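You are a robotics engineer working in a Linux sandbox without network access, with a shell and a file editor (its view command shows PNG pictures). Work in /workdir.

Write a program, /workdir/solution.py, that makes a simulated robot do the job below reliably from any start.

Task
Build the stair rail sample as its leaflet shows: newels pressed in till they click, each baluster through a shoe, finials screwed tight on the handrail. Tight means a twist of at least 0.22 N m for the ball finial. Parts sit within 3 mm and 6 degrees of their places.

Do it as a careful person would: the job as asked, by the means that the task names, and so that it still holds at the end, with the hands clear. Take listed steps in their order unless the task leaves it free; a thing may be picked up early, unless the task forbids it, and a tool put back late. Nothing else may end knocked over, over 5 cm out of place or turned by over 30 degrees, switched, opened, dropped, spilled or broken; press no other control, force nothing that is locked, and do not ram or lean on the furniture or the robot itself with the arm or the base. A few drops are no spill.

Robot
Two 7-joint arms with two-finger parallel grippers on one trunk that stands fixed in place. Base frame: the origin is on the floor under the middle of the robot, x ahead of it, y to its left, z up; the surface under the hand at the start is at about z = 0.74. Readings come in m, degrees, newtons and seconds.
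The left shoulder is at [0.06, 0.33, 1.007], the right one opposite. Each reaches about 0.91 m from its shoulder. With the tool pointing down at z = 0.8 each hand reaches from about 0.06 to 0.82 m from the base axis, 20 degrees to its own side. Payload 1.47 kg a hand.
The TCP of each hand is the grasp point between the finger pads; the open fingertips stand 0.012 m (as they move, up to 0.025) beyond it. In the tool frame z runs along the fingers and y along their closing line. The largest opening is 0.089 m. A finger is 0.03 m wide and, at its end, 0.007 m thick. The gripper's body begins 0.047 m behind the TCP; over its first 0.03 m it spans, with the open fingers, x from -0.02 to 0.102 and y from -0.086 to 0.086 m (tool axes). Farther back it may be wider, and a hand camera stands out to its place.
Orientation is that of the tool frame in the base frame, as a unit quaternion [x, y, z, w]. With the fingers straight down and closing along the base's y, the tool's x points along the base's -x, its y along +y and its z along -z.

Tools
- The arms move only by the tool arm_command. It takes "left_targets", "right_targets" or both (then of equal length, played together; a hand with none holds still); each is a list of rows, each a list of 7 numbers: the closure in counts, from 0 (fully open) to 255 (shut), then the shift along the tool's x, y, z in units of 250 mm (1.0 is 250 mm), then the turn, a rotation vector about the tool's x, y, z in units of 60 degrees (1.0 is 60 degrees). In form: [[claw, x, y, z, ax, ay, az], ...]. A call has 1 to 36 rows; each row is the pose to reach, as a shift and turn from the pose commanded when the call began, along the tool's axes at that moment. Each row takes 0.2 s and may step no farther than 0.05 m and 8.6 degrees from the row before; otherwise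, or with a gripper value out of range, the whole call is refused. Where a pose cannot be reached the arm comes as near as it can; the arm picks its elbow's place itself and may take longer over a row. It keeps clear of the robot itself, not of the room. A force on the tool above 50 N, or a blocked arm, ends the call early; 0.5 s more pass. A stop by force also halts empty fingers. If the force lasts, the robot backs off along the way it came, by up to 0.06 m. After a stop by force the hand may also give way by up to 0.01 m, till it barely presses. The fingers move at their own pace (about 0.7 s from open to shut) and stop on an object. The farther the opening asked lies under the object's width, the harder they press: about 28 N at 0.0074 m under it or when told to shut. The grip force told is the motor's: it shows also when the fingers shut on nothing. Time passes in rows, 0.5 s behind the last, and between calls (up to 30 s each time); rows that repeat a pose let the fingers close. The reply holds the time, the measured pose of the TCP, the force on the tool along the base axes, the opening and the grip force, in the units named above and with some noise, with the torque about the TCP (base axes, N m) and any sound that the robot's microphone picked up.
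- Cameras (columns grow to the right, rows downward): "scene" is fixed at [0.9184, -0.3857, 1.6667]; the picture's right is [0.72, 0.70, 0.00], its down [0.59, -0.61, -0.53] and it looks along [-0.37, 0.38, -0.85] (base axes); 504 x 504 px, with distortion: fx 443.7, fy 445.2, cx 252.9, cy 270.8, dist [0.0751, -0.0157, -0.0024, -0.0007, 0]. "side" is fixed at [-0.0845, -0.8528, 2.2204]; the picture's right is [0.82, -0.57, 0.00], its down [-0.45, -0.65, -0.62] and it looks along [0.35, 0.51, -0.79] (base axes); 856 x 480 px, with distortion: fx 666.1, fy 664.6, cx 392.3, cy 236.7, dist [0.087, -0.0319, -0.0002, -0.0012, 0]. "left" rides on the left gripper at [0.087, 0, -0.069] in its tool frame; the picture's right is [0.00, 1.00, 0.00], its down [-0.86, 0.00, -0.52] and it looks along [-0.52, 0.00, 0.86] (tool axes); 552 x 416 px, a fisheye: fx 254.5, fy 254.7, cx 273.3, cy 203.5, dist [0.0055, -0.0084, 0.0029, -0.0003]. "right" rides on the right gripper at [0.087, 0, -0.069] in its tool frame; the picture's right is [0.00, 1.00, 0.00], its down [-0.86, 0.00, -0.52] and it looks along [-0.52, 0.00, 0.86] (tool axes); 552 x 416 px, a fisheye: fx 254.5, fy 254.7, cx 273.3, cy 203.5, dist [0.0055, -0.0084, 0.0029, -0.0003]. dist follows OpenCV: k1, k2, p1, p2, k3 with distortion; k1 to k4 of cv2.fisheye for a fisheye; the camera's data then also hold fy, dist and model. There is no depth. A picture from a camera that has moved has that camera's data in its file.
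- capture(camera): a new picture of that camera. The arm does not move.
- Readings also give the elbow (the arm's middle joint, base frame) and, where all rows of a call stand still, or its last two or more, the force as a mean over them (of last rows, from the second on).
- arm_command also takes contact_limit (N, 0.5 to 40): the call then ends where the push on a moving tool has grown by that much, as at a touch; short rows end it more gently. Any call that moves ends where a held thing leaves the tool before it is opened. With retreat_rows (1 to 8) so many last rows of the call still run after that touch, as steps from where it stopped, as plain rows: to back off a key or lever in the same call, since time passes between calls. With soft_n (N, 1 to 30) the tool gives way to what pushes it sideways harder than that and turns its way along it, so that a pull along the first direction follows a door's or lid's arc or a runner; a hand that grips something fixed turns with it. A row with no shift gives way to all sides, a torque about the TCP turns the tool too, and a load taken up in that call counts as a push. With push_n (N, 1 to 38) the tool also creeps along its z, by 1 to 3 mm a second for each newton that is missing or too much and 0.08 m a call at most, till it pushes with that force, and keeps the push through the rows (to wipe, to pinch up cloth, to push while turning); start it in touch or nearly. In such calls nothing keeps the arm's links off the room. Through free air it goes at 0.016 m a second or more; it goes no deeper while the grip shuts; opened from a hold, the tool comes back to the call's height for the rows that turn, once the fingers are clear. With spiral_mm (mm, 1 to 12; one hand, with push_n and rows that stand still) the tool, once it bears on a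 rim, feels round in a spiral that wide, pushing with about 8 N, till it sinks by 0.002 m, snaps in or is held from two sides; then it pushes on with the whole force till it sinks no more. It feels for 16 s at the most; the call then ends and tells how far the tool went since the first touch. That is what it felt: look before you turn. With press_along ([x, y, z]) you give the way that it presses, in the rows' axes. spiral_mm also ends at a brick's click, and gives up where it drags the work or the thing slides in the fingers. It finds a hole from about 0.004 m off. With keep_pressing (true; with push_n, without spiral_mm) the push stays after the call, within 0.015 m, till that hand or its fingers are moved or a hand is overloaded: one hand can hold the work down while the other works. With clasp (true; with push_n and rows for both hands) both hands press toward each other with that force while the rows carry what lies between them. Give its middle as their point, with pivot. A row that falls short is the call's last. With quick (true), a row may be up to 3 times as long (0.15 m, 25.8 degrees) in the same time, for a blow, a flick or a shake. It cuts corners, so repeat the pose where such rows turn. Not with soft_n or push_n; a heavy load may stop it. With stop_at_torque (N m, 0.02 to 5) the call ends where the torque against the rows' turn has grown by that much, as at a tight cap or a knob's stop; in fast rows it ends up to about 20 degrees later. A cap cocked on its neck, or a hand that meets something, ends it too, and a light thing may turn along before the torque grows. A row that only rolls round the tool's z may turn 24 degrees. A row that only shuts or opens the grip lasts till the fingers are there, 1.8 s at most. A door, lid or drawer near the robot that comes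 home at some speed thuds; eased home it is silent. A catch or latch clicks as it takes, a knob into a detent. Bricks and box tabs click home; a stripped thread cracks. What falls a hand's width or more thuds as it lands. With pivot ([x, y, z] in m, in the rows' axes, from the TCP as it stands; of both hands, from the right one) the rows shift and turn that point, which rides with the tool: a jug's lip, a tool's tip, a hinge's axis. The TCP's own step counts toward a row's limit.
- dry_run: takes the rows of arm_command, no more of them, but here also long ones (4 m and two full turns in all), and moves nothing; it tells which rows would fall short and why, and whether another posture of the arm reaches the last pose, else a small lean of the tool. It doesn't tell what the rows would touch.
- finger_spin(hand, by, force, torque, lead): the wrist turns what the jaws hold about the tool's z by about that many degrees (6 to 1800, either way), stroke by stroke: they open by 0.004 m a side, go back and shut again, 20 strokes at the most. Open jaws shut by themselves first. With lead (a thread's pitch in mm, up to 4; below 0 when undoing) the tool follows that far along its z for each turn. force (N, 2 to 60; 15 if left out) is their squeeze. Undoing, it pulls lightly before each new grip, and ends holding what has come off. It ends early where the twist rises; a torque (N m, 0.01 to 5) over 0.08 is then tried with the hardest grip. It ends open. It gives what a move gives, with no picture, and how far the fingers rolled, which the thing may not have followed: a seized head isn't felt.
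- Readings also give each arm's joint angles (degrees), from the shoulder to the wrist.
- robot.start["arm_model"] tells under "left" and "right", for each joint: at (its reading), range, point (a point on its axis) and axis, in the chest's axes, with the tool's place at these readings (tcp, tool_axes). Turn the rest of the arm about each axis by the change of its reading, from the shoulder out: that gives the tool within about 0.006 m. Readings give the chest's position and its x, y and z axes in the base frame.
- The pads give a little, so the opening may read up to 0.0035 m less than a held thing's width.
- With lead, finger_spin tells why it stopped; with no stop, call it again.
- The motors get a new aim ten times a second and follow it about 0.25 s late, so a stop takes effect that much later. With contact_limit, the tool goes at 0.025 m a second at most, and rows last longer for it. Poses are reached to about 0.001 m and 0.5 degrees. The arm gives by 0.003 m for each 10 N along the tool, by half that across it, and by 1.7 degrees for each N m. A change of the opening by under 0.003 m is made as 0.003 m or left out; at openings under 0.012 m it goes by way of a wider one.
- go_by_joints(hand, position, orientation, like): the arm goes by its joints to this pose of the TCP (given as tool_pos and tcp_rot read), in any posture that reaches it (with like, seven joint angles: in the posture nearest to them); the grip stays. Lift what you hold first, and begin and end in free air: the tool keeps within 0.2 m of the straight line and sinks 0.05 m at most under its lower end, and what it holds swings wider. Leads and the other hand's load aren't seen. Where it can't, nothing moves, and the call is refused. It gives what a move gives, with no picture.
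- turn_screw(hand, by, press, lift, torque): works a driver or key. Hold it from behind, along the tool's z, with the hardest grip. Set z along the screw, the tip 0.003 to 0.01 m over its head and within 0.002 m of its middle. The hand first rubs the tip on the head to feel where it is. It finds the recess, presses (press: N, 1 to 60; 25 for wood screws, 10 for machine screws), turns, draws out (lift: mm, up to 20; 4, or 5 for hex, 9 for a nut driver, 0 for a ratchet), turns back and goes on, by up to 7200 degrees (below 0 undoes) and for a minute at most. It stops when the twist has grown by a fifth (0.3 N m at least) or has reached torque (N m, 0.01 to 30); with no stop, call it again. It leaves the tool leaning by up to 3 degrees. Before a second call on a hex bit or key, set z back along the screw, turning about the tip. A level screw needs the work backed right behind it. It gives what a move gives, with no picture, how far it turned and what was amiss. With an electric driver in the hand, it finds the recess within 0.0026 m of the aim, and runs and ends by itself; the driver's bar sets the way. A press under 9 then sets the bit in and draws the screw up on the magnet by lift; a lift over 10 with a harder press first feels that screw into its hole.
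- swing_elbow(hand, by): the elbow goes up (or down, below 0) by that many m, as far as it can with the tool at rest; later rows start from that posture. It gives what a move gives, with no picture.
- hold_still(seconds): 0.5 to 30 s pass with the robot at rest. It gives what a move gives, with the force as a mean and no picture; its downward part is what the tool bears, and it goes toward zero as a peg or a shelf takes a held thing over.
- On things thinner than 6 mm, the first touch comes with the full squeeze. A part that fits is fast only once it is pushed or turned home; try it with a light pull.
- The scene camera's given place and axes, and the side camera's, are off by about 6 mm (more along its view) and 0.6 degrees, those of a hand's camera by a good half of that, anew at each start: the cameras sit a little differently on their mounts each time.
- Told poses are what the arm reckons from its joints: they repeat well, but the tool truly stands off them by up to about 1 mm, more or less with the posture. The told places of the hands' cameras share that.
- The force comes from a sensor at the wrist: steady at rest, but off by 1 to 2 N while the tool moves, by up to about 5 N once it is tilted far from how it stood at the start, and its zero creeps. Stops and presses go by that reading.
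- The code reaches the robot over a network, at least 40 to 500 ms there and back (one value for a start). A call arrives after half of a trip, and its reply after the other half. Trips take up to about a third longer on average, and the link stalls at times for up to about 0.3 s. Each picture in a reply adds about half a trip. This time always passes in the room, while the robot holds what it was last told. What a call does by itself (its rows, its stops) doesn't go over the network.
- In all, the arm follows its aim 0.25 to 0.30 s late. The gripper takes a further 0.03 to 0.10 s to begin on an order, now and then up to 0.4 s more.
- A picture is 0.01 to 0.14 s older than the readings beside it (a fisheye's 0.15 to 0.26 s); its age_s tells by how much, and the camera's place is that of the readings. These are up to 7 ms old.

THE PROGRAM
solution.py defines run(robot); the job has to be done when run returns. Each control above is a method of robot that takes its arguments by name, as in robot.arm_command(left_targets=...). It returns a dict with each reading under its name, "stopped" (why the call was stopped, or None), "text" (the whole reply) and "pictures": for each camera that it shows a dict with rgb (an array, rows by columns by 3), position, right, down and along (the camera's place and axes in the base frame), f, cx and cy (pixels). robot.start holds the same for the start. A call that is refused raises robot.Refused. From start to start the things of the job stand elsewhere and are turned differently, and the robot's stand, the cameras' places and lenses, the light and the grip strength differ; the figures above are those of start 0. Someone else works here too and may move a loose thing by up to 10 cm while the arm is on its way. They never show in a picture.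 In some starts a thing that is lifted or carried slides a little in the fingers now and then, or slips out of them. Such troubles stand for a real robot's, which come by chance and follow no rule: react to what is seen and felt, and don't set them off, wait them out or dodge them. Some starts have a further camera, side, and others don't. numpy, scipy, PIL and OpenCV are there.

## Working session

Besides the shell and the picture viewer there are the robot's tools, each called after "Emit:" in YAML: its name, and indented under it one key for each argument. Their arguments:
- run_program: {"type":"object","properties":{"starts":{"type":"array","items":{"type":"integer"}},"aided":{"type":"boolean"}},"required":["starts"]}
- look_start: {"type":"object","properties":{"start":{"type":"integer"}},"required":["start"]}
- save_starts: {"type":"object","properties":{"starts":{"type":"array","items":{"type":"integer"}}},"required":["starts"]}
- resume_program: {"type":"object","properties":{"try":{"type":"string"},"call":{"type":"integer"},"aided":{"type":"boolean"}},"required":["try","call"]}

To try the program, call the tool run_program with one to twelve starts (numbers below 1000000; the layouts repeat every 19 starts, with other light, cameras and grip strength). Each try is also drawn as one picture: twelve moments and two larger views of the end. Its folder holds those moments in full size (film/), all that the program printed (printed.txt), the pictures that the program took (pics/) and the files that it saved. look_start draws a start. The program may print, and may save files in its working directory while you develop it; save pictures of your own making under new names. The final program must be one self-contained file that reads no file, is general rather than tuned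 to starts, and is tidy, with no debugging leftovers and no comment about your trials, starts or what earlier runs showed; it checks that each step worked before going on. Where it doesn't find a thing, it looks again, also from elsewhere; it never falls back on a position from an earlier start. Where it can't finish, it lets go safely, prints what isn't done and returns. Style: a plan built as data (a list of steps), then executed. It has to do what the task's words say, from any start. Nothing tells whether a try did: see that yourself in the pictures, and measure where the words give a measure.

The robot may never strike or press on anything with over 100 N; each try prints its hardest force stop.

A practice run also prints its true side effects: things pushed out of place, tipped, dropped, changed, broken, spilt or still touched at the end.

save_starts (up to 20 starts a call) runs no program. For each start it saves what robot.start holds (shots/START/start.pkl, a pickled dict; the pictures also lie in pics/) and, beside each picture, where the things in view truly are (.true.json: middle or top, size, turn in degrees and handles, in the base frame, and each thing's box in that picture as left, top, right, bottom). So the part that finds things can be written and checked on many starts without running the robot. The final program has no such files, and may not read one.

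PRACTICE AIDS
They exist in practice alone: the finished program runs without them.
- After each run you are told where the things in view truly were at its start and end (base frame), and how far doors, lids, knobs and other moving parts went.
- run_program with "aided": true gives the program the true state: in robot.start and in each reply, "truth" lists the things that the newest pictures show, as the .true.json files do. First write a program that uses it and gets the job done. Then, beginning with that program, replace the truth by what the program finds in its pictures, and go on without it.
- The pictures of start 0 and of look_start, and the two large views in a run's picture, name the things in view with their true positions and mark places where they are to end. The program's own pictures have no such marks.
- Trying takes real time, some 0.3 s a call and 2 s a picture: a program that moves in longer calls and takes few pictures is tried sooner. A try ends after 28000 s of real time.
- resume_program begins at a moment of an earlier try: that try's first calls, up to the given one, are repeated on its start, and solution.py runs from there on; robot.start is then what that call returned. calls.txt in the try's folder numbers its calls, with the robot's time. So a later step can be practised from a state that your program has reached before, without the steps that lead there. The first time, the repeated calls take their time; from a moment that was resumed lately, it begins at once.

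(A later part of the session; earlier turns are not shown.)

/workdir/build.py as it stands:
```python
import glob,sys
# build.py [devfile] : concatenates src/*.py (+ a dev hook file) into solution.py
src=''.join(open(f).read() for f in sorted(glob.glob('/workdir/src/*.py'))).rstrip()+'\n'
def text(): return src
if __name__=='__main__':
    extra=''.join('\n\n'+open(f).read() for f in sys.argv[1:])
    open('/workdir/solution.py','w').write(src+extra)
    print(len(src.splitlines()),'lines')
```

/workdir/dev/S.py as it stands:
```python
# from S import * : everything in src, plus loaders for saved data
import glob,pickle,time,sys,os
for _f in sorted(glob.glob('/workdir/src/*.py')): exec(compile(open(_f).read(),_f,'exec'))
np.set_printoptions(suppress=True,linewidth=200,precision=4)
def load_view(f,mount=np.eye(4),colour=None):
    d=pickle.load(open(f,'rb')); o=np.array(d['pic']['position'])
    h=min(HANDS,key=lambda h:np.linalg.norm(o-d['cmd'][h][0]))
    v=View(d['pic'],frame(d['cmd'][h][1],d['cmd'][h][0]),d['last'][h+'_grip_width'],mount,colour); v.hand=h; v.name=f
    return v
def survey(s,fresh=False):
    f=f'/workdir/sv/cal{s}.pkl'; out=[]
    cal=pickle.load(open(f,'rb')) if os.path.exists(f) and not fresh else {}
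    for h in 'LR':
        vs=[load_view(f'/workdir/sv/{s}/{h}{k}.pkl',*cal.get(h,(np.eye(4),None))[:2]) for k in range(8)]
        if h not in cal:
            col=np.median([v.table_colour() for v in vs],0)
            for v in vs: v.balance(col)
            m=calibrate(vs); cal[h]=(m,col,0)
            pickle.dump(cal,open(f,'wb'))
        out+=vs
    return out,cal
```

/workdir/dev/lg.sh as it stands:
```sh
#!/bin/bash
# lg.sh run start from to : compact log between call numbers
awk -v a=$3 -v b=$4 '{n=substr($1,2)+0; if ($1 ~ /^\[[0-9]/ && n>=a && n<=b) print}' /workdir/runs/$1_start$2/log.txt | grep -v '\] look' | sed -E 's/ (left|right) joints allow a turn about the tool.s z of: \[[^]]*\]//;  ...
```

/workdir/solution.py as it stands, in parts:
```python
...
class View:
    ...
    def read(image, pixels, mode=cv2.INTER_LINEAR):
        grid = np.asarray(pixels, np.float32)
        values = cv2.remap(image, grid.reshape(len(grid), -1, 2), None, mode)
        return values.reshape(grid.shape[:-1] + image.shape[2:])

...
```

View /workdir/v/a.png

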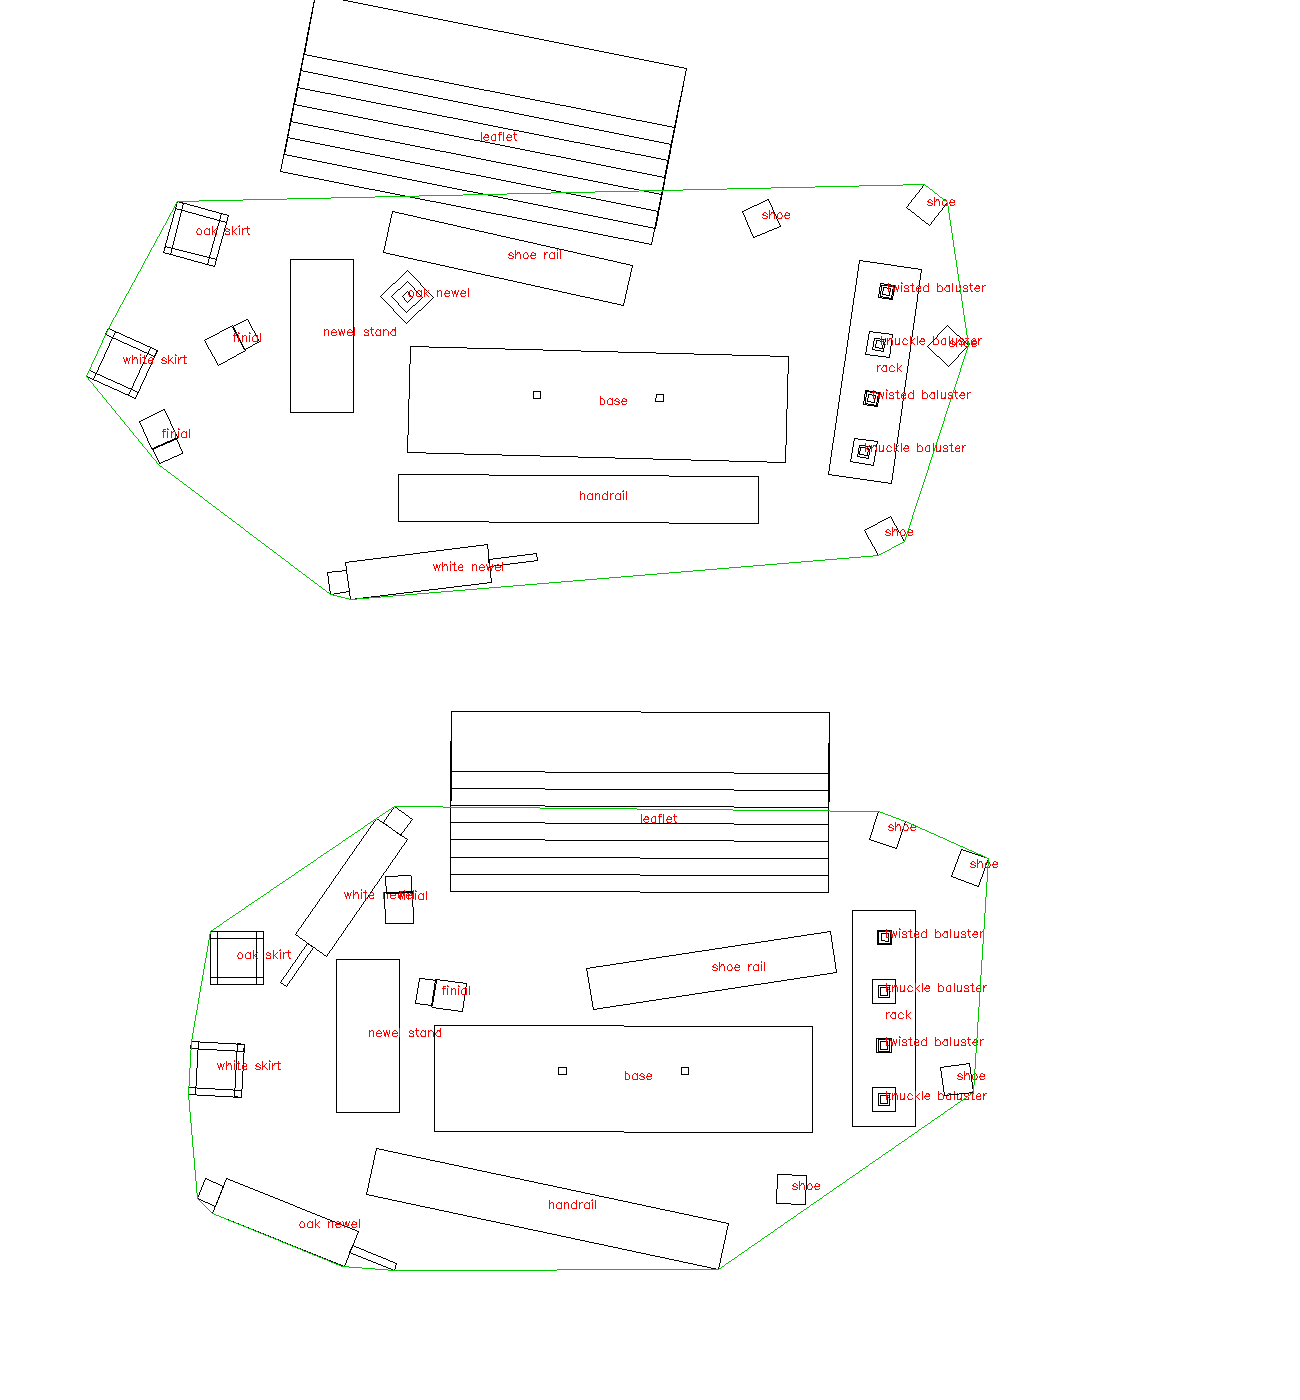

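```bash
cd /workdir; cp -r src bak/src_1240; python3 build.py dev/log_hook.py; python3 -m pyflakes solution.py 2>&1 | head; python3 -c "import ast;ast.parse(open('solution.py').read())"; export OMP_NUM_THREADS=1 OPENBLAS_NUM_THREADS=1; (nohup python3 dev/t_find.py $(seq 0 18) > /tmp/find.txt 2>&1 &) ; echo started
```

```text
1934 lines
python3.13: No module named pyflakes
started
```

Emit:
run_program:
  starts: [19,22,23,24,26,27,30,31,33,35,36,37]
  aided: true

```text
start 19: the program ran to its end; ended at 1085 s after 805 calls; force stops 0; side effects: none; picture: runs/013_start19/film.png
truly, at the start (base frame, m): oak sample base middle [0.557, 0.087, 0.763], turned -88.0 degrees; oak shoe rail middle [0.709, 0.122, 0.748], turned 73.0 degrees; iron shoe middle [0.711, -0.08, 0.751], turned 158.0 degrees; twisted baluster middle [0.546, -0.231, 0.843], turned -97.0 degrees; iron shoe middle [0.584, -0.334, 0.751], turned -137.0 degrees; knuckle baluster middle [0.486, -0.224, 0.843], turned -97.0 degrees; iron shoe middle [0.826, -0.145, 0.751], turned -75.0 degrees; knuckle baluster middle [0.605, -0.239, 0.843], turned -97.0 degrees; iron shoe middle [0.398, -0.288, 0.751], turned -18.0 degrees; twisted baluster middle [0.665, -0.246, 0.843], turned -97.0 degrees; white newel skirt middle [0.439, 0.546, 0.753], turned 99.0 degrees; oak newel skirt middle [0.689, 0.452, 0.753], turned 173.0 degrees; oak handrail middle [0.448, 0.053, 0.76], turned -90.0 degrees; white newel middle [0.392, 0.376, 0.761], turned -85.0 degrees; oak newel middle [0.68, 0.578, 0.761], turned -35.0 degrees; ball finial middle [0.574, 0.568, 0.757], turned -167.0 degrees
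truly, at the end (base frame, m): oak sample base middle [0.557, 0.087, 0.763], turned -88.0 degrees; oak shoe rail middle [0.69, 0.055, 0.748], turned 73.0 degrees; iron shoe middle [0.711, -0.08, 0.751], turned 158.0 degrees; twisted baluster middle [0.546, -0.231, 0.843], turned -97.0 degrees; iron shoe middle [0.584, -0.334, 0.751], turned -137.0 degrees; knuckle baluster middle [0.486, -0.224, 0.843], turned -97.0 degrees; iron shoe middle [0.826, -0.145, 0.751], turned -75.0 degrees; knuckle baluster middle [0.605, -0.239, 0.843], turned -97.0 degrees; iron shoe middle [0.398, -0.288, 0.751], turned -18.0 degrees; twisted baluster middle [0.665, -0.246, 0.843], turned -97.0 degrees; white newel skirt middle [0.439, 0.546, 0.753], turned 99.0 degrees; oak newel skirt middle [0.689, 0.452, 0.753], turned 173.0 degrees; oak handrail middle [0.448, 0.053, 0.76], turned -90.0 degrees; white newel middle [0.392, 0.376, 0.761], turned -85.0 degrees; oak newel middle [0.68, 0.578, 0.761], turned -35.0 degrees; ball finial middle [0.574, 0.568, 0.757], turned -167.0 degrees
Trouble at build in shoe rail at 0 mm: the shoe rail does not go in
Trouble at build in shoe rail at 0 mm: the shoe rail does not go in
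Trouble at build in shoe rail at 0 mm: the shoe rail does not go in
Trouble at build in shoe rail at 0 mm: the shoe rail does not go in
Trouble at build in shoe rail at 0 mm: the shoe rail does not go in
Trouble at build in shoe rail at 0 mm: the shoe rail does not go in
Not done: build in shoe rail at 0 mm; build in shoe at -102 mm; build in shoe at -34 mm; build in shoe at 34 mm; build in shoe at 102 mm; lay ready finial at -170 mm; lay ready finial at 170 mm; lay ready handrail at 0 mm; lay ready white skirt at -170 mm; lay ready oak skirt at 170 mm; lay ready white newel at -170 mm; lay ready oak newel at 170 mm; build in twisted baluster at -102 mm; build in knuckle baluster at -34 mm; build in knuckle baluster at 34 mm; build in twisted baluster at 102 mm; build in white newel at -170 mm; press white newel at -170 mm; build in oak newel at 170 mm; press oak newel at 170 mm; build in white skirt at -170 mm; build in oak skirt at 170 mm; build in handrail at 0 mm; build in finial at -170 mm; build in finial at 170 mm

start 22: the program ran to its end; ended at 1457 s after 570 calls; force stops 0; side effects: none; picture: runs/013_start22/film.png
truly, at the start (base frame, m): oak sample base middle [0.503, 0.081, 0.763], turned -91.0 degrees; oak shoe rail middle [0.625, 0.079, 0.748], turned -91.0 degrees; iron shoe middle [0.649, -0.107, 0.751], turned -137.0 degrees; twisted baluster middle [0.502, -0.209, 0.843], turned -87.0 degrees; iron shoe middle [0.806, -0.262, 0.751], turned 2.0 degrees; knuckle baluster middle [0.442, -0.212, 0.843], turned -87.0 degrees; iron shoe middle [0.475, -0.305, 0.751], turned -123.0 degrees; knuckle baluster middle [0.562, -0.206, 0.843], turned -87.0 degrees; iron shoe middle [0.716, -0.266, 0.751], turned -25.0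 degrees; twisted baluster middle [0.621, -0.203, 0.843], turned -87.0 degrees; white newel skirt middle [0.5, 0.49, 0.753], turned -61.0 degrees; oak newel skirt middle [0.704, 0.544, 0.753], turned 46.0 degrees; oak handrail middle [0.392, 0.07, 0.76], turned -92.0 degrees; white newel middle [0.419, 0.345, 0.856], turned -119.0 degrees; oak newel middle [0.706, 0.352, 0.761], turned 57.0 degrees; ball finial middle [0.411, 0.453, 0.757], turned 63.0 degrees
truly, at the end (base frame, m): oak sample base middle [0.502, 0.081, 0.763], turned -91.0 degrees; oak shoe rail middle [0.511, 0.081, 0.78], turned -91.0 degrees; iron shoe middle [0.512, 0.183, 0.799], turned -90.0 degrees; twisted baluster middle [0.51, -0.021, 0.845], turned -91.0 degrees; iron shoe middle [0.51, -0.021, 0.799], turned -1.0 degrees; knuckle baluster middle [0.51, 0.048, 0.845], turned -91.0 degrees; iron shoe middle [0.51, 0.048, 0.799], turned -1.0 degrees; knuckle baluster middle [0.512, 0.115, 0.845], turned -92.0 degrees; iron shoe middle [0.512, 0.115, 0.799], turned -2.0 degrees; twisted baluster middle [0.512, 0.183, 0.845], turned -90.0 degrees; white newel skirt middle [0.513, 0.251, 0.785], turned -92.0 degrees; oak newel skirt middle [0.509, -0.088, 0.785], turned 89.0 degrees; oak handrail middle [0.512, 0.081, 0.95], turned -91.0 degrees; white newel middle [0.513, 0.251, 0.867], turned -91.0 degrees; oak newel middle [0.509, -0.089, 0.867], turned 179.0 degrees; ball finial middle [0.509, -0.089, 0.996], turned 90.0 degrees
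Trouble at build in shoe at 34 mm: the shoe slipped out of the fingers
The stair rail sample is built.

start 23: the program ran to its end; ended at 1295 s after 513 calls; force stops 0; side effects: none; picture: runs/013_start23/film.png
truly, at the start (base frame, m): oak sample base middle [0.518, -0.021, 0.763], turned -91.0 degrees; oak shoe rail middle [0.66, 0.0, 0.748], turned -100.0 degrees; iron shoe middle [0.681, -0.179, 0.751], turned -23.0 degrees; twisted baluster middle [0.521, -0.31, 0.843], turned -95.0 degrees; iron shoe middle [0.377, -0.26, 0.751], turned -39.0 degrees; knuckle baluster middle [0.461, -0.305, 0.843], turned -95.0 degrees; iron shoe middle [0.458, -0.397, 0.751], turned 159.0 degrees; knuckle baluster middle [0.581, -0.315, 0.843], turned -95.0 degrees; iron shoe middle [0.736, -0.319, 0.751], turned -98.0 degrees; twisted baluster middle [0.641, -0.319, 0.843], turned -95.0 degrees; white newel skirt middle [0.388, 0.268, 0.753], turned 56.0 degrees; oak newel skirt middle [0.477, 0.438, 0.753], turned 100.0 degrees; oak handrail middle [0.405, -0.021, 0.76], turned -88.0 degrees; white newel middle [0.563, 0.372, 0.856], turned 174.0 degrees; oak newel middle [0.705, 0.291, 0.761], turned -97.0 degrees; ball finial middle [0.64, 0.349, 0.757], turned -147.0 degrees
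truly, at the end (base frame, m): oak sample base middle [0.518, -0.021, 0.763], turned -91.0 degrees; oak shoe rail middle [0.527, -0.022, 0.78], turned -91.0 degrees; iron shoe middle [0.529, 0.08, 0.799], turned -2.0 degrees; twisted baluster middle [0.525, -0.124, 0.845], turned -91.0 degrees; iron shoe middle [0.526, -0.057, 0.799], turned -1.0 degrees; knuckle baluster middle [0.526, -0.056, 0.845], turned -91.0 degrees; iron shoe middle [0.525, -0.124, 0.799], turned 179.0 degrees; knuckle baluster middle [0.528, 0.012, 0.845], turned -92.0 degrees; iron shoe middle [0.527, 0.012, 0.799], turned -92.0 degrees; twisted baluster middle [0.53, 0.08, 0.845], turned -92.0 degrees; white newel skirt middle [0.531, 0.148, 0.785], turned -2.0 degrees; oak newel skirt middle [0.522, -0.192, 0.785], turned -91.0 degrees; oak handrail middle [0.528, -0.021, 0.95], turned -92.0 degrees; white newel middle [0.531, 0.148, 0.867], turned 178.0 degrees; oak newel middle [0.523, -0.192, 0.867], turned 179.0 degrees; ball finial middle [0.523, -0.192, 0.996], turned -179.0 degrees
The stair rail sample is built.

start 24: the program ran to its end; ended at 1332 s after 621 calls; force stops 0; side effects: none; picture: runs/013_start24/film.png
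truly, at the start (base frame, m): oak sample base middle [0.464, -0.095, 0.763], turned -87.0 degrees; oak shoe rail middle [0.578, -0.168, 0.748], turned -93.0 degrees; iron shoe middle [0.374, -0.475, 0.751], turned 91.0 degrees; twisted baluster middle [0.445, -0.372, 0.843], turned -85.0 degrees; iron shoe middle [0.516, -0.454, 0.751], turned 146.0 degrees; knuckle baluster middle [0.385, -0.378, 0.843], turned -85.0 degrees; iron shoe middle [0.47, -0.525, 0.751], turned 6.0 degrees; knuckle baluster middle [0.504, -0.367, 0.843], turned -85.0 degrees; iron shoe middle [0.594, -0.456, 0.751], turned 175.0 degrees; twisted baluster middle [0.564, -0.361, 0.843], turned -85.0 degrees; white newel skirt middle [0.701, 0.21, 0.753], turned -18.0 degrees; oak newel skirt middle [0.658, 0.385, 0.753], turned -53.0 degrees; oak handrail middle [0.334, -0.09, 0.76], turned 93.0 degrees; white newel middle [0.603, 0.113, 0.761], turned -105.0 degrees; oak newel middle [0.513, 0.334, 0.761], turned 142.0 degrees; ball finial middle [0.386, 0.345, 0.757], turned 100.0 degrees
truly, at the end (base frame, m): oak sample base middle [0.463, -0.095, 0.763], turned -88.0 degrees; oak shoe rail middle [0.472, -0.095, 0.78], turned -88.0 degrees; iron shoe middle [0.476, -0.197, 0.799], turned 94.0 degrees; twisted baluster middle [0.476, -0.197, 0.845], turned -86.0 degrees; iron shoe middle [0.473, -0.129, 0.799], turned -177.0 degrees; knuckle baluster middle [0.473, -0.129, 0.845], turned -88.0 degrees; iron shoe middle [0.47, -0.06, 0.799], turned 2.0 degrees; knuckle baluster middle [0.47, -0.061, 0.845], turned -88.0 degrees; iron shoe middle [0.467, 0.006, 0.799], turned -176.0 degrees; twisted baluster middle [0.468, 0.007, 0.845], turned -86.0 degrees; white newel skirt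 middle [0.465, 0.075, 0.785], turned -87.0 degrees; oak newel skirt middle [0.478, -0.264, 0.785], turned -88.0 degrees; oak handrail middle [0.377, -0.085, 0.766], turned 91.0 degrees; white newel middle [0.465, 0.075, 0.867], turned 92.0 degrees; oak newel middle [0.479, -0.265, 0.867], turned -178.0 degrees; ball finial middle [0.366, 0.251, 0.766], turned -92.0 degrees
Trouble at build in handrail at 0 mm: the handrail slipped out of the fingers
Trouble at build in handrail at 0 mm: there is no way to bring a handrail
Trouble at build in handrail at 0 mm: there is no way to bring a handrail
Trouble at build in handrail at 0 mm: there is no way to bring a handrail
Trouble at build in handrail at 0 mm: there is no way to bring a handrail
Trouble at build in handrail at 0 mm: there is no way to bring a handrail
Not done: build in handrail at 0 mm; build in finial at -170 mm; build in finial at 170 mm

start 26: the program ran to its end; ended at 1251 s after 520 calls; force stops 0; side effects: none; picture: runs/013_start26/film.png
truly, at the start (base frame, m): oak sample base middle [0.516, -0.02, 0.763], turned -90.0 degrees; oak shoe rail middle [0.673, -0.026, 0.748], turned -107.0 degrees; iron shoe middle [0.386, -0.443, 0.751], turned 35.0 degrees; twisted baluster middle [0.416, -0.318, 0.843], turned -79.0 degrees; iron shoe middle [0.728, -0.329, 0.751], turned -162.0 degrees; knuckle baluster middle [0.357, -0.33, 0.843], turned -79.0 degrees; iron shoe middle [0.638, -0.396, 0.751], turned -115.0 degrees; knuckle baluster middle [0.475, -0.307, 0.843], turned -79.0 degrees; iron shoe middle [0.679, -0.454, 0.751], turned 160.0 degrees; twisted baluster middle [0.533, -0.295, 0.843], turned -79.0 degrees; white newel skirt middle [0.483, 0.462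, 0.753], turned -148.0 degrees; oak newel skirt middle [0.4, 0.31, 0.753], turned -99.0 degrees; oak handrail middle [0.33, 0.009, 0.76], turned -90.0 degrees; white newel middle [0.604, 0.375, 0.856], turned 170.0 degrees; oak newel middle [0.694, 0.259, 0.761], turned -92.0 degrees; ball finial middle [0.631, 0.166, 0.757], turned 61.0 degrees
truly, at the end (base frame, m): oak sample base middle [0.515, -0.021, 0.763], turned -90.0 degrees; oak shoe rail middle [0.524, -0.02, 0.78], turned -90.0 degrees; iron shoe middle [0.523, -0.122, 0.799], turned 91.0 degrees; twisted baluster middle [0.524, -0.122, 0.845], turned -89.0 degrees; iron shoe middle [0.523, -0.054, 0.799], turned 179.0 degrees; knuckle baluster middle [0.524, -0.054, 0.845], turned -91.0 degrees; iron shoe middle [0.523, 0.014, 0.799], turned -90.0 degrees; knuckle baluster middle [0.524, 0.014, 0.845], turned -90.0 degrees; iron shoe middle [0.525, 0.082, 0.799], turned -180.0 degrees; twisted baluster middle [0.524, 0.082, 0.845], turned 0.0 degrees; white newel skirt middle [0.524, 0.15, 0.785], turned -90.0 degrees; oak newel skirt middle [0.524, -0.191, 0.785], turned 0.0 degrees; oak handrail middle [0.524, -0.02, 0.95], turned -90.0 degrees; white newel middle [0.524, 0.149, 0.867], turned 90.0 degrees; oak newel middle [0.524, -0.191, 0.867], turned -180.0 degrees; ball finial middle [0.524, 0.149, 0.996], turned 80.0 degrees
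The stair rail sample is built.

start 27: the program ran to its end; ended at 1121 s after 568 calls; force stops 0; side effects: none; picture: runs/013_start27/film.png
truly, at the start (base frame, m): oak sample base middle [0.579, 0.03, 0.763], turned -90.0 degrees; oak shoe rail middle [0.699, -0.068, 0.748], turned 99.0 degrees; iron shoe middle [0.813, -0.356, 0.751], turned 161.0 degrees; twisted baluster middle [0.616, -0.261, 0.843], turned -90.0 degrees; iron shoe middle [0.403, -0.117, 0.751], turned 2.0 degrees; knuckle baluster middle [0.556, -0.261, 0.843], turned -90.0 degrees; iron shoe middle [0.537, -0.345, 0.751], turned 15.0 degrees; knuckle baluster middle [0.676, -0.26, 0.843], turned -90.0 degrees; iron shoe middle [0.855, -0.264, 0.751], turned -109.0 degrees; twisted baluster middle [0.736, -0.26, 0.843], turned -90.0 degrees; white newel skirt middle [0.588, 0.483, 0.753], turned -3.0 degrees; oak newel skirt middle [0.762, 0.481, 0.753], turned 176.0 degrees; oak handrail middle [0.475, 0.034, 0.76], turned -90.0 degrees; white newel middle [0.778, 0.342, 0.761], turned -35.0 degrees; oak newel middle [0.413, 0.392, 0.761], turned 68.0 degrees; ball finial middle [0.777, 0.281, 0.757], turned 2.0 degrees
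truly, at the end (base frame, m): oak sample base middle [0.578, 0.03, 0.763], turned -90.0 degrees; oak shoe rail middle [0.587, 0.03, 0.78], turned 90.0 degrees; iron shoe middle [0.587, -0.004, 0.799], turned 179.0 degrees; twisted baluster middle [0.587, -0.073, 0.845], turned -90.0 degrees; iron shoe middle [0.587, 0.131, 0.799], turned 1.0 degrees; knuckle baluster middle [0.587, -0.005, 0.845], turned -91.0 degrees; iron shoe middle [0.587, 0.064, 0.799], turned 90.0 degrees; knuckle baluster middle [0.587, 0.064, 0.845], turned -90.0 degrees; iron shoe middle [0.587, -0.072, 0.799], turned 180.0 degrees; twisted baluster middle [0.587, 0.132, 0.845], turned -89.0 degrees; white newel skirt middle [0.587, 0.199, 0.785], turned 0.0 degrees; oak newel skirt middle [0.587, -0.141, 0.785], turned -180.0 degrees; oak handrail middle [0.475, 0.034, 0.76], turned -90.0 degrees; white newel middle [0.587, 0.2, 0.867], turned 90.0 degrees; oak newel middle [0.587, -0.14, 0.867], turned -90.0 degrees; ball finial middle [0.7, -0.117, 0.766], turned 99.0 degrees
Trouble at build in handrail at 0 mm: there is no way to bring a handrail
Trouble at build in handrail at 0 mm: there is no way to bring a handrail
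Trouble at build in handrail at 0 mm: there is no way to bring a handrail
Trouble at build in handrail at 0 mm: there is no way to bring a handrail
Trouble at build in handrail at 0 mm: there is no way to bring a handrail
Trouble at build in handrail at 0 mm: there is no way to bring a handrail
Not done: build in handrail at 0 mm; build in finial at -170 mm; build in finial at 170 mm

start 30: the program ran to its end; ended at 1196 s after 521 calls; force stops 0; side effects: none; picture: runs/013_start30/film.png
truly, at the start (base frame, m): oak sample base middle [0.436, 0.091, 0.763], turned -89.0 degrees; oak shoe rail middle [0.6, 0.065, 0.748], turned -92.0 degrees; iron shoe middle [0.319, -0.227, 0.751], turned 128.0 degrees; twisted baluster middle [0.471, -0.228, 0.843], turned -71.0 degrees; iron shoe middle [0.602, -0.362, 0.751], turned -70.0 degrees; knuckle baluster middle [0.415, -0.248, 0.843], turned -71.0 degrees; iron shoe middle [0.376, -0.387, 0.751], turned 156.0 degrees; knuckle baluster middle [0.528, -0.209, 0.843], turned -71.0 degrees; iron shoe middle [0.604, -0.11, 0.751], turned 118.0 degrees; twisted baluster middle [0.585, -0.19, 0.843], turned -71.0 degrees; white newel skirt middle [0.702, 0.501, 0.753], turned 143.0 degrees; oak newel skirt middle [0.54, 0.54, 0.753], turned 16.0 degrees; oak handrail middle [0.327, 0.055, 0.76], turned 89.0 degrees; white newel middle [0.497, 0.443, 0.761], turned -11.0 degrees; oak newel middle [0.574, 0.287, 0.856], turned -20.0 degrees; ball finial middle [0.674, 0.369, 0.757], turned -91.0 degrees
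truly, at the end (base frame, m): oak sample base middle [0.435, 0.09, 0.763], turned -89.0 degrees; oak shoe rail middle [0.444, 0.09, 0.78], turned -89.0 degrees; iron shoe middle [0.444, 0.124, 0.799], turned -179.0 degrees; twisted baluster middle [0.446, -0.012, 0.845], turned -89.0 degrees; iron shoe middle [0.443, 0.192, 0.799], turned 0.0 degrees; knuckle baluster middle [0.445, 0.056, 0.845], turned 0.0 degrees; iron shoe middle [0.446, -0.011, 0.799], turned -179.0 degrees; knuckle baluster middle [0.444, 0.124, 0.845], turned 1.0 degrees; iron shoe middle [0.445, 0.057, 0.799], turned -179.0 degrees; twisted baluster middle [0.443, 0.192, 0.845], turned 0.0 degrees; white newel skirt middle [0.442, 0.26, 0.785], turned 0.0 degrees; oak newel skirt middle [0.446, -0.079, 0.785], turned 91.0 degrees; oak handrail middle [0.445, 0.09, 0.95], turned 90.0 degrees; white newel middle [0.442, 0.261, 0.867], turned 91.0 degrees; oak newel middle [0.446, -0.079, 0.867], turned -89.0 degrees; ball finial middle [0.442, 0.261, 0.996], turned -86.0 degrees
The stair rail sample is built.

start 31: the program ran to its end; ended at 1552 s after 601 calls; force stops 0; side effects: none; picture: runs/013_start31/film.png
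truly, at the start (base frame, m): oak sample base middle [0.58, 0.142, 0.763], turned -88.0 degrees; oak shoe rail middle [0.696, 0.143, 0.748], turned -90.0 degrees; iron shoe middle [0.488, -0.359, 0.751], turned 174.0 degrees; twisted baluster middle [0.553, -0.174, 0.843], turned -89.0 degrees; iron shoe middle [0.427, -0.166, 0.751], turned -163.0 degrees; knuckle baluster middle [0.493, -0.175, 0.843], turned -89.0 degrees; iron shoe middle [0.688, -0.281, 0.751], turned -147.0 degrees; knuckle baluster middle [0.613, -0.172, 0.843], turned -89.0 degrees; iron shoe middle [0.427, -0.286, 0.751], turned -166.0 degrees; twisted baluster middle [0.673, -0.171, 0.843], turned -89.0 degrees; white newel skirt middle [0.412, 0.381, 0.753], turned -4.0 degrees; oak newel skirt middle [0.564, 0.589, 0.753], turned -122.0 degrees; oak handrail middle [0.461, 0.115, 0.76], turned -90.0 degrees; white newel middle [0.867, 0.363, 0.761], turned 87.0 degrees; oak newel middle [0.811, 0.506, 0.761], turned 151.0 degrees; ball finial middle [0.386, 0.112, 0.757], turned 159.0 degrees
truly, at the end (base frame, m): oak sample base middle [0.579, 0.142, 0.763], turned -88.0 degrees; oak shoe rail middle [0.588, 0.143, 0.78], turned -88.0 degrees; iron shoe middle [0.589, 0.109, 0.799], turned -178.0 degrees; twisted baluster middle [0.585, 0.244, 0.845], turned 2.0 degrees; iron shoe middle [0.592, 0.04, 0.799], turned -88.0 degrees; knuckle baluster middle [0.587, 0.176, 0.845], turned -88.0 degrees; iron shoe middle [0.587, 0.177, 0.799], turned -88.0 degrees; knuckle baluster middle [0.59, 0.109, 0.845], turned -88.0 degrees; iron shoe middle [0.585, 0.244, 0.799], turned -88.0 degrees; twisted baluster middle [0.592, 0.04, 0.845], turned -88.0 degrees; white newel skirt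 middle [0.582, 0.313, 0.785], turned 2.0 degrees; oak newel skirt middle [0.594, -0.028, 0.785], turned 91.0 degrees; oak handrail middle [0.589, 0.143, 0.95], turned -88.0 degrees; white newel middle [0.583, 0.312, 0.867], turned 92.0 degrees; oak newel middle [0.594, -0.027, 0.867], turned -178.0 degrees; ball finial middle [0.594, -0.027, 0.996], turned -110.0 degrees
Trouble at build in shoe at 34 mm: the shoe is not where it was
The stair rail sample is built.

start 33: the program ran to its end; ended at 1371 s after 646 calls; force stops 0; side effects: none; picture: runs/013_start33/film.png
truly, at the start (base frame, m): oak sample base middle [0.471, -0.027, 0.763], turned 88.0 degrees; oak shoe rail middle [0.596, -0.033, 0.748], turned 89.0 degrees; iron shoe middle [0.768, -0.429, 0.751], turned 27.0 degrees; twisted baluster middle [0.454, -0.348, 0.843], turned -76.0 degrees; iron shoe middle [0.302, -0.368, 0.751], turned 16.0 degrees; knuckle baluster middle [0.396, -0.362, 0.843], turned -76.0 degrees; iron shoe middle [0.69, -0.327, 0.751], turned -172.0 degrees; knuckle baluster middle [0.512, -0.334, 0.843], turned -76.0 degrees; iron shoe middle [0.573, -0.512, 0.751], turned -6.0 degrees; twisted baluster middle [0.571, -0.32, 0.843], turned -76.0 degrees; white newel skirt middle [0.292, 0.343, 0.753], turned -98.0 degrees; oak newel skirt middle [0.572, 0.401, 0.753], turned -72.0 degrees; oak handrail middle [0.307, 0.035, 0.76], turned -93.0 degrees; white newel middle [0.678, 0.338, 0.761], turned 78.0 degrees; oak newel middle [0.375, 0.28, 0.761], turned 93.0 degrees; ball finial middle [0.47, 0.41, 0.757], turned -24.0 degrees
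truly, at the end (base frame, m): oak sample base middle [0.471, -0.027, 0.763], turned 88.0 degrees; oak shoe rail middle [0.462, -0.027, 0.78], turned 88.0 degrees; iron shoe middle [0.464, 0.007, 0.799], turned 88.0 degrees; twisted baluster middle [0.466, 0.075, 0.845], turned -1.0 degrees; iron shoe middle [0.466, 0.074, 0.799], turned -1.0 degrees; knuckle baluster middle [0.463, 0.007, 0.845], turned -92.0 degrees; iron shoe middle [0.459, -0.129, 0.799], turned 178.0 degrees; knuckle baluster middle [0.461, -0.061, 0.845], turned -3.0 degrees; iron shoe middle [0.461, -0.061, 0.799], turned -3.0 degrees; twisted baluster middle [0.459, -0.129, 0.845], turned -92.0 degrees; white newel skirt middle [0.456, -0.197, 0.785], turned -2.0 degrees; oak newel skirt middle [0.468, 0.143, 0.785], turned 178.0 degrees; oak handrail middle [0.462, -0.027, 0.95], turned -92.0 degrees; white newel middle [0.457, -0.197, 0.867], turned 178.0 degrees; oak newel middle [0.467, 0.143, 0.867], turned 178.0 degrees; ball finial middle [0.457, -0.197, 0.996], turned 77.0 degrees
The stair rail sample is built.

start 35: the program ran to its end; ended at 1232 s after 503 calls; force stops 0; side effects: none; picture: runs/013_start35/film.png
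truly, at the start (base frame, m): oak sample base middle [0.528, -0.033, 0.763], turned -88.0 degrees; oak shoe rail middle [0.662, -0.029, 0.748], turned -86.0 degrees; iron shoe middle [0.772, -0.427, 0.751], turned 162.0 degrees; twisted baluster middle [0.542, -0.323, 0.843], turned -96.0 degrees; iron shoe middle [0.696, -0.478, 0.751], turned -96.0 degrees; knuckle baluster middle [0.482, -0.317, 0.843], turned -96.0 degrees; iron shoe middle [0.389, -0.281, 0.751], turned 12.0 degrees; knuckle baluster middle [0.601, -0.329, 0.843], turned -96.0 degrees; iron shoe middle [0.623, -0.412, 0.751], turned -29.0 degrees; twisted baluster middle [0.661, -0.335, 0.843], turned -96.0 degrees; white newel skirt middle [0.794, 0.233, 0.753], turned -70.0 degrees; oak newel skirt middle [0.435, 0.406, 0.753], turned 164.0 degrees; oak handrail middle [0.399, -0.036, 0.76], turned 91.0 degrees; white newel middle [0.449, 0.321, 0.761], turned -125.0 degrees; oak newel middle [0.643, 0.486, 0.761], turned 154.0 degrees; ball finial middle [0.325, 0.095, 0.757], turned -15.0 degrees
truly, at the end (base frame, m): oak sample base middle [0.528, -0.033, 0.763], turned -88.0 degrees; oak shoe rail middle [0.536, -0.033, 0.78], turned -88.0 degrees; iron shoe middle [0.538, -0.066, 0.799], turned -179.0 degrees; twisted baluster middle [0.539, -0.135, 0.845], turned -87.0 degrees; iron shoe middle [0.533, 0.069, 0.799], turned -87.0 degrees; knuckle baluster middle [0.538, -0.067, 0.845], turned -89.0 degrees; iron shoe middle [0.535, 0.001, 0.799], turned 1.0 degrees; knuckle baluster middle [0.535, 0.001, 0.845], turned -89.0 degrees; iron shoe middle [0.539, -0.135, 0.799], turned 92.0 degrees; twisted baluster middle [0.533, 0.069, 0.845], turned -87.0 degrees; white newel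 skirt middle [0.531, 0.136, 0.785], turned -88.0 degrees; oak newel skirt middle [0.541, -0.203, 0.785], turned 1.0 degrees; oak handrail middle [0.537, -0.033, 0.95], turned 92.0 degrees; white newel middle [0.532, 0.137, 0.867], turned 92.0 degrees; oak newel middle [0.542, -0.203, 0.867], turned -178.0 degrees; ball finial middle [0.542, -0.203, 0.996], turned -102.0 degrees
The stair rail sample is built.

start 36: the program ran to its end; ended at 1288 s after 524 calls; force stops 0; side effects: none; picture: runs/013_start36/film.png
truly, at the start (base frame, m): oak sample base middle [0.476, 0.039, 0.763], turned -93.0 degrees; oak shoe rail middle [0.608, 0.045, 0.748], turned -93.0 degrees; iron shoe middle [0.577, -0.407, 0.751], turned -51.0 degrees; twisted baluster middle [0.549, -0.291, 0.843], turned -87.0 degrees; iron shoe middle [0.429, -0.457, 0.751], turned 43.0 degrees; knuckle baluster middle [0.489, -0.295, 0.843], turned -87.0 degrees; iron shoe middle [0.298, -0.303, 0.751], turned 138.0 degrees; knuckle baluster middle [0.609, -0.288, 0.843], turned -87.0 degrees; iron shoe middle [0.633, -0.172, 0.751], turned -135.0 degrees; twisted baluster middle [0.669, -0.284, 0.843], turned -87.0 degrees; white newel skirt middle [0.426, 0.473, 0.753], turned 12.0 degrees; oak newel skirt middle [0.527, 0.512, 0.753], turned -18.0 degrees; oak handrail middle [0.348, -0.05, 0.76], turned 90.0 degrees; white newel middle [0.631, 0.504, 0.761], turned -92.0 degrees; oak newel middle [0.718, 0.401, 0.761], turned 82.0 degrees; ball finial middle [0.351, 0.267, 0.757], turned 9.0 degrees
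truly, at the end (base frame, m): oak sample base middle [0.475, 0.039, 0.763], turned -93.0 degrees; oak shoe rail middle [0.484, 0.039, 0.78], turned -93.0 degrees; iron shoe middle [0.49, 0.14, 0.799], turned -3.0 degrees; twisted baluster middle [0.479, -0.063, 0.845], turned -93.0 degrees; iron shoe middle [0.478, -0.063, 0.799], turned 87.0 degrees; knuckle baluster middle [0.482, 0.005, 0.845], turned -93.0 degrees; iron shoe middle [0.486, 0.073, 0.799], turned 178.0 degrees; knuckle baluster middle [0.486, 0.073, 0.845], turned -2.0 degrees; iron shoe middle [0.482, 0.005, 0.799], turned -93.0 degrees; twisted baluster middle [0.489, 0.14, 0.845], turned -3.0 degrees; white newel skirt middle [0.492, 0.209, 0.785], turned -92.0 degrees; oak newel skirt middle [0.475, -0.131, 0.785], turned 178.0 degrees; oak handrail middle [0.484, 0.039, 0.95], turned 87.0 degrees; white newel middle [0.492, 0.208, 0.867], turned 87.0 degrees; oak newel middle [0.476, -0.131, 0.867], turned 177.0 degrees; ball finial middle [0.476, -0.131, 0.996], turned -13.0 degrees
The stair rail sample is built.

start 37: the program ran to its end; ended at 1316 s after 557 calls; force stops 0; side effects: none; picture: runs/013_start37/film.png
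truly, at the start (base frame, m): oak sample base middle [0.473, 0.07, 0.763], turned -90.0 degrees; oak shoe rail middle [0.613, 0.039, 0.748], turned -101.0 degrees; iron shoe middle [0.631, -0.375, 0.751], turned 178.0 degrees; twisted baluster middle [0.478, -0.219, 0.843], turned -102.0 degrees; iron shoe middle [0.42, -0.367, 0.751], turned 57.0 degrees; knuckle baluster middle [0.419, -0.207, 0.843], turned -102.0 degrees; iron shoe middle [0.33, -0.282, 0.751], turned -150.0 degrees; knuckle baluster middle [0.536, -0.232, 0.843], turned -102.0 degrees; iron shoe middle [0.51, -0.356, 0.751], turned -19.0 degrees; twisted baluster middle [0.595, -0.244, 0.843], turned -102.0 degrees; white newel skirt middle [0.671, 0.39, 0.753], turned 75.0 degrees; oak newel skirt middle [0.527, 0.54, 0.753], turned 178.0 degrees; oak handrail middle [0.324, 0.056, 0.76], turned 96.0 degrees; white newel middle [0.424, 0.447, 0.856], turned 65.0 degrees; oak newel middle [0.322, 0.447, 0.761], turned -73.0 degrees; ball finial middle [0.507, 0.449, 0.757], turned -125.0 degrees
truly, at the end (base frame, m): oak sample base middle [0.473, 0.07, 0.763], turned -90.0 degrees; oak shoe rail middle [0.481, 0.069, 0.78], turned -90.0 degrees; iron shoe middle [0.481, 0.171, 0.799], turned -90.0 degrees; twisted baluster middle [0.482, -0.032, 0.845], turned -90.0 degrees; iron shoe middle [0.481, -0.033, 0.799], turned 91.0 degrees; knuckle baluster middle [0.482, 0.036, 0.845], turned -90.0 degrees; iron shoe middle [0.482, 0.036, 0.799], turned -90.0 degrees; knuckle baluster middle [0.481, 0.104, 0.845], turned -90.0 degrees; iron shoe middle [0.482, 0.103, 0.799], turned -1.0 degrees; twisted baluster middle [0.481, 0.172, 0.845], turned -90.0 degrees; white newel skirt middle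 [0.482, 0.24, 0.785], turned 0.0 degrees; oak newel skirt middle [0.482, -0.099, 0.785], turned 0.0 degrees; oak handrail middle [0.482, 0.07, 0.95], turned 90.0 degrees; white newel middle [0.481, 0.24, 0.867], turned 90.0 degrees; oak newel middle [0.482, -0.1, 0.867], turned -180.0 degrees; ball finial middle [0.482, -0.1, 0.996], turned 84.0 degrees
Trouble at build in shoe at -34 mm: the shoe is not where it was
The stair rail sample is built.
```

```bash
cd /workdir; cat /tmp/find.txt | cut -c1-200; dev/lg.sh 013 19 50 75 230
```

```text
 0 20 69/37/17 63/23/23 74/17/17 79/11/11 78/27/27 55/34/21 60/2/2   58/44/44 62/8/8   63/27/27 67/37/15 89/23/23 [] 29
 1 20 66/38/15 59/34/34 70/21/21 69/44/44 77/25/25 53/18/18 63/2/2   63/48/48 61/9/9   62/25/25 73/39/13 85/27/27 [] 28
 2 20 66/36/11 57/25/25 73/28/28 82/10/10 67/28/28 40/21/21 69/11/11 46/19/19 51/6/6   53/18/18 62/35/8  92/28/28 [] 26
 3 20 66/34/13 59/18/18 62/16/16 74/16/16 78/29/29 54/54/17 63/8/8   51/15/15 56/7/7   61/61/23 65/32/27 81/27/27 [] 30
 4 20 65/33/13 63/14/14 69/14/14 67/30/30 78/24/24 52/18/18 52/9/9   46/14/14 56/14/14 60/22/22 63/63/30 84/25/25 [] 29
 5 20 65/31/28 58/15/15 63/32/32 78/31/31 77/28/28 53/53/19 54/11/11 55/42/42 59/13/13 60/19/19 62/35/23 88/26/26 [] 29
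 6 20 66/33/10 61/15/15 71/32/32 75/36/36 75/27/27 48/48/18 59/10/10 48/20/20 53/12/12 57/23/23 63/33/23 87/28/28 [] 29
 7 20 68/35/25 61/34/34 75/26/26 74/15/15 75/30/30 52/52/31 67/11/11 45/13/13 54/9/9   53/19/19 64/39/28 91/30/30 [] 34
 8 20 68/36/29 60/19/19 68/14/14 74/26/26 82/23/23 57/57/21 62/7/7   58/58/43 61/9/9   63/26/26 67/39/6  90/26/26 [] 28
 9 20 61/31/11 59/14/14 65/22/22 68/45/45 70/28/28 46/46/19 59/9/9   48/36/36 52/9/9   51/18/18 57/57/24 75/27/27 [] 28
10 20 68/36/23 59/19/19 68/9/9   70/15/15 77/22/22 47/47/17 53/9/9   59/13/13 59/6/6   65/23/23 71/37/29 90/27/27 [('oak newel', 4)] 30
11 20 66/32/16 60/24/24 67/27/27 76/18/18 73/30/30 46/17/17 59/11/11 58/44/44 55/14/14 61/19/19 66/39/23 84/25/25 [] 34
12 20 67/34/26 53/33/33 62/16/16 74/17/17 77/27/27 51/50/32 59/2/2   55/41/41 53/7/7   58/20/20 58/35/16 86/23/23 [] 150
13 20 67/36/25 60/25/25 70/28/28 77/8/8   78/27/27 56/56/22 58/2/2   56/40/40 62/7/7   64/24/24 70/34/15 89/25/25 [] 97
14 20 62/34/24 64/20/20 70/25/25 72/17/17 79/28/28 57/57/20 59/10/10 64/49/49 62/15/15 63/25/25 69/35/25 89/27/27 [] 28
15 20 66/33/17 53/14/14 59/26/26 73/25/25 70/24/24 49/16/16 44/10/10 53/53/38 56/14/14 58/20/20 64/34/29 78/30/30 [] 29
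16 20 65/34/8  61/18/18 71/14/14 67/14/14 74/28/28 52/52/20 63/9/9   54/39/39 54/14/14 57/19/19 57/57/28 89/26/26 [] 30
17 20 65/34/10 58/16/16 62/28/28 72/16/16 71/21/21 49/49/18 48/9/9   52/38/38 50/6/6   51/19/19 56/37/29 79/22/22 [] 32
18 20 65/32/24 51/15/15 64/27/27 77/17/17 75/29/29 45/45/18 54/8/8   44/16/16 55/13/13 59/20/20 63/34/27 84/26/26 [] 31
[50 74s] == build_in shoe rail
[50 74s] #### direct_move shoe rail 0 shoe rail left lean 0 0 askew 0 w 46/56 cost 1.4 from [710.57 121.85 740. ] to [566.34 87.57 772. ] 1s
[51 107s] go_ r dJ1 J[-33 -35 -1 126 -1 89 -34] p [300. -499.8 1100.3] F [0.1, 0.1, 0.0] w 0.0887 
[51 107s] == take left shoe rail
[52 108s] arm l 1r c94 d[0. 0. 0.] a0.0 p [299.8 500.2 1100. ] F [-0.2, -0.3, 0.2] w 0.056 
[53 111s] go_ l dJ1 J[17 52 1 62 -1 67 -89] p [710.3 121.8 836.7] F [-0.1, -0.4, 0.5] w 0.056 
[55 112s] fit shoe rail moved [-0.55 -0.18 0.02] 0.1deg share 0.78/290 vs truth [1.02 -0.33 -0.18] yaw 0.4 tilt 0.0/0
[56 113s] arm l 1r c94 d[0.55 0.64 0.17] a0.1 p [709.6 121.8 836.8] F [-0.3, -0.4, 0.1] w 0.056 
[57 117s] arm l 18r c94 d[-0. -0. 70.] a0.0 {'contact_limit': 8} p [709.5 122.2 766. ] F [-0.2, 0.0, -0.1] w 0.056 
[58 119s] arm l 1r c255 d[0. 0. 0.] a0.0 p [709.6 121.9 766.9] F [0.1, -0.2, 0.1] w 0.046 
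[60 120s] fit shoe rail moved [-0.7 -1.61 -0.36] 0.3deg share 0.57/214 vs truth [20.32 65.06 -0.54] yaw 0.1 tilt 0.0/0
[61 122s] arm l 3r c255 d[-0.16 0.07 -24.97] a0.0 p [709.5 122.2 791.9] F [0.0, -0.2, -1.7] w 0.046 
[62 123s] go_ l dJ0 J[17 51 2 63 -2 66 -88] p [709.2 123. 831.6] F [-0.3, -0.4, -1.1] w 0.046 
[63 126s] go_ l dJ0 J[22 34 1 87 -1 59 -73] p [630.5 95. 863. ] F [-0.1, -0.2, -1.4] w 0.046 
[64 127s] go_ l dJ1 J[25 27 1 105 0 49 -62] p [566.2 87.1 828.8] F [0.1, -0.6, -1.0] M [0.19, 0.01, 0.01] w 0.046 
[66 128s] fit shoe rail moved [-0.02 -0.12 0.12] 0.0deg share 0.50/214 vs truth [-1.74 66.98 -0.38] yaw -0.2 tilt 0.2/0
[66 128s] fit shoe rail moved [-0.02 -0.14 0.14] 0.0deg share 0.50/214 vs truth [-1.75 66.96 -0.37] yaw -0.2 tilt 0.2/0
[66 128s] fit base moved [0.36 0.56 0. ] 0.0deg share 0.62/192 vs truth [0.7 0.81 0.5 ] yaw -0.1 tilt 0.0/0
[66 128s] == lower left
[67 130s] arm l 1r c255 d[-2.27 -0.83 0. ] a0.3 p [566.3 89.6 828.4] F [-0.2, -0.4, -1.3] w 0.046 
[68 132s] arm l 17r c255 d[0.18 -0.01 33.4 ] a0.0 {'contact_limit': 4} p [566.9 90.1 814. ] F [-0.2, -0.3, 0.1] w 0.046 STOP touch@10
[69 133s] arm l 2r c255 d[0.99 0. -2.42] a0.0 p [566.8 89.6 815.9] F [-0.3, -0.5, -1.0] M [0.16, -0.05, 0.0] w 0.046 
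[70 135s] arm l 11r c255 d[0.11 -0.01 21.21] a0.0 {'contact_limit': 4} p [566.7 89.6 814. ] F [-0.2, -0.3, 0.3] w 0.046 STOP touch@5
[71 136s] arm l 2r c255 d[-2.01 0. -2.57] a0.0 p [566.5 91.5 816.1] F [-0.4, -0.1, -1.3] w 0.046 
[72 137s] arm l 11r c255 d[0.11 -0.01 21.21] a0.0 {'contact_limit': 4} p [566.9 91.6 814.1] F [-0.2, -0.3, 0.2] w 0.046 STOP touch@4
[73 138s] arm l 2r c255 d[0.99 -1. -2.48] a0.0 p [567.1 90.2 816.2] F [-0.2, -0.4, -1.2] w 0.046 
[74 140s] arm l 11r c255 d[0.11 -0.01 21.31] a0.0 {'contact_limit': 4} p [567.4 90.3 814. ] F [-0.4, -0.4, 0.1] w 0.046 STOP touch@5
[75 141s] arm l 2r c255 d[-0.01 2. -2.49] a0.0 p [565.6 91.2 816.4] F [-0.1, -0.3, -1.0] w 0.046 
```

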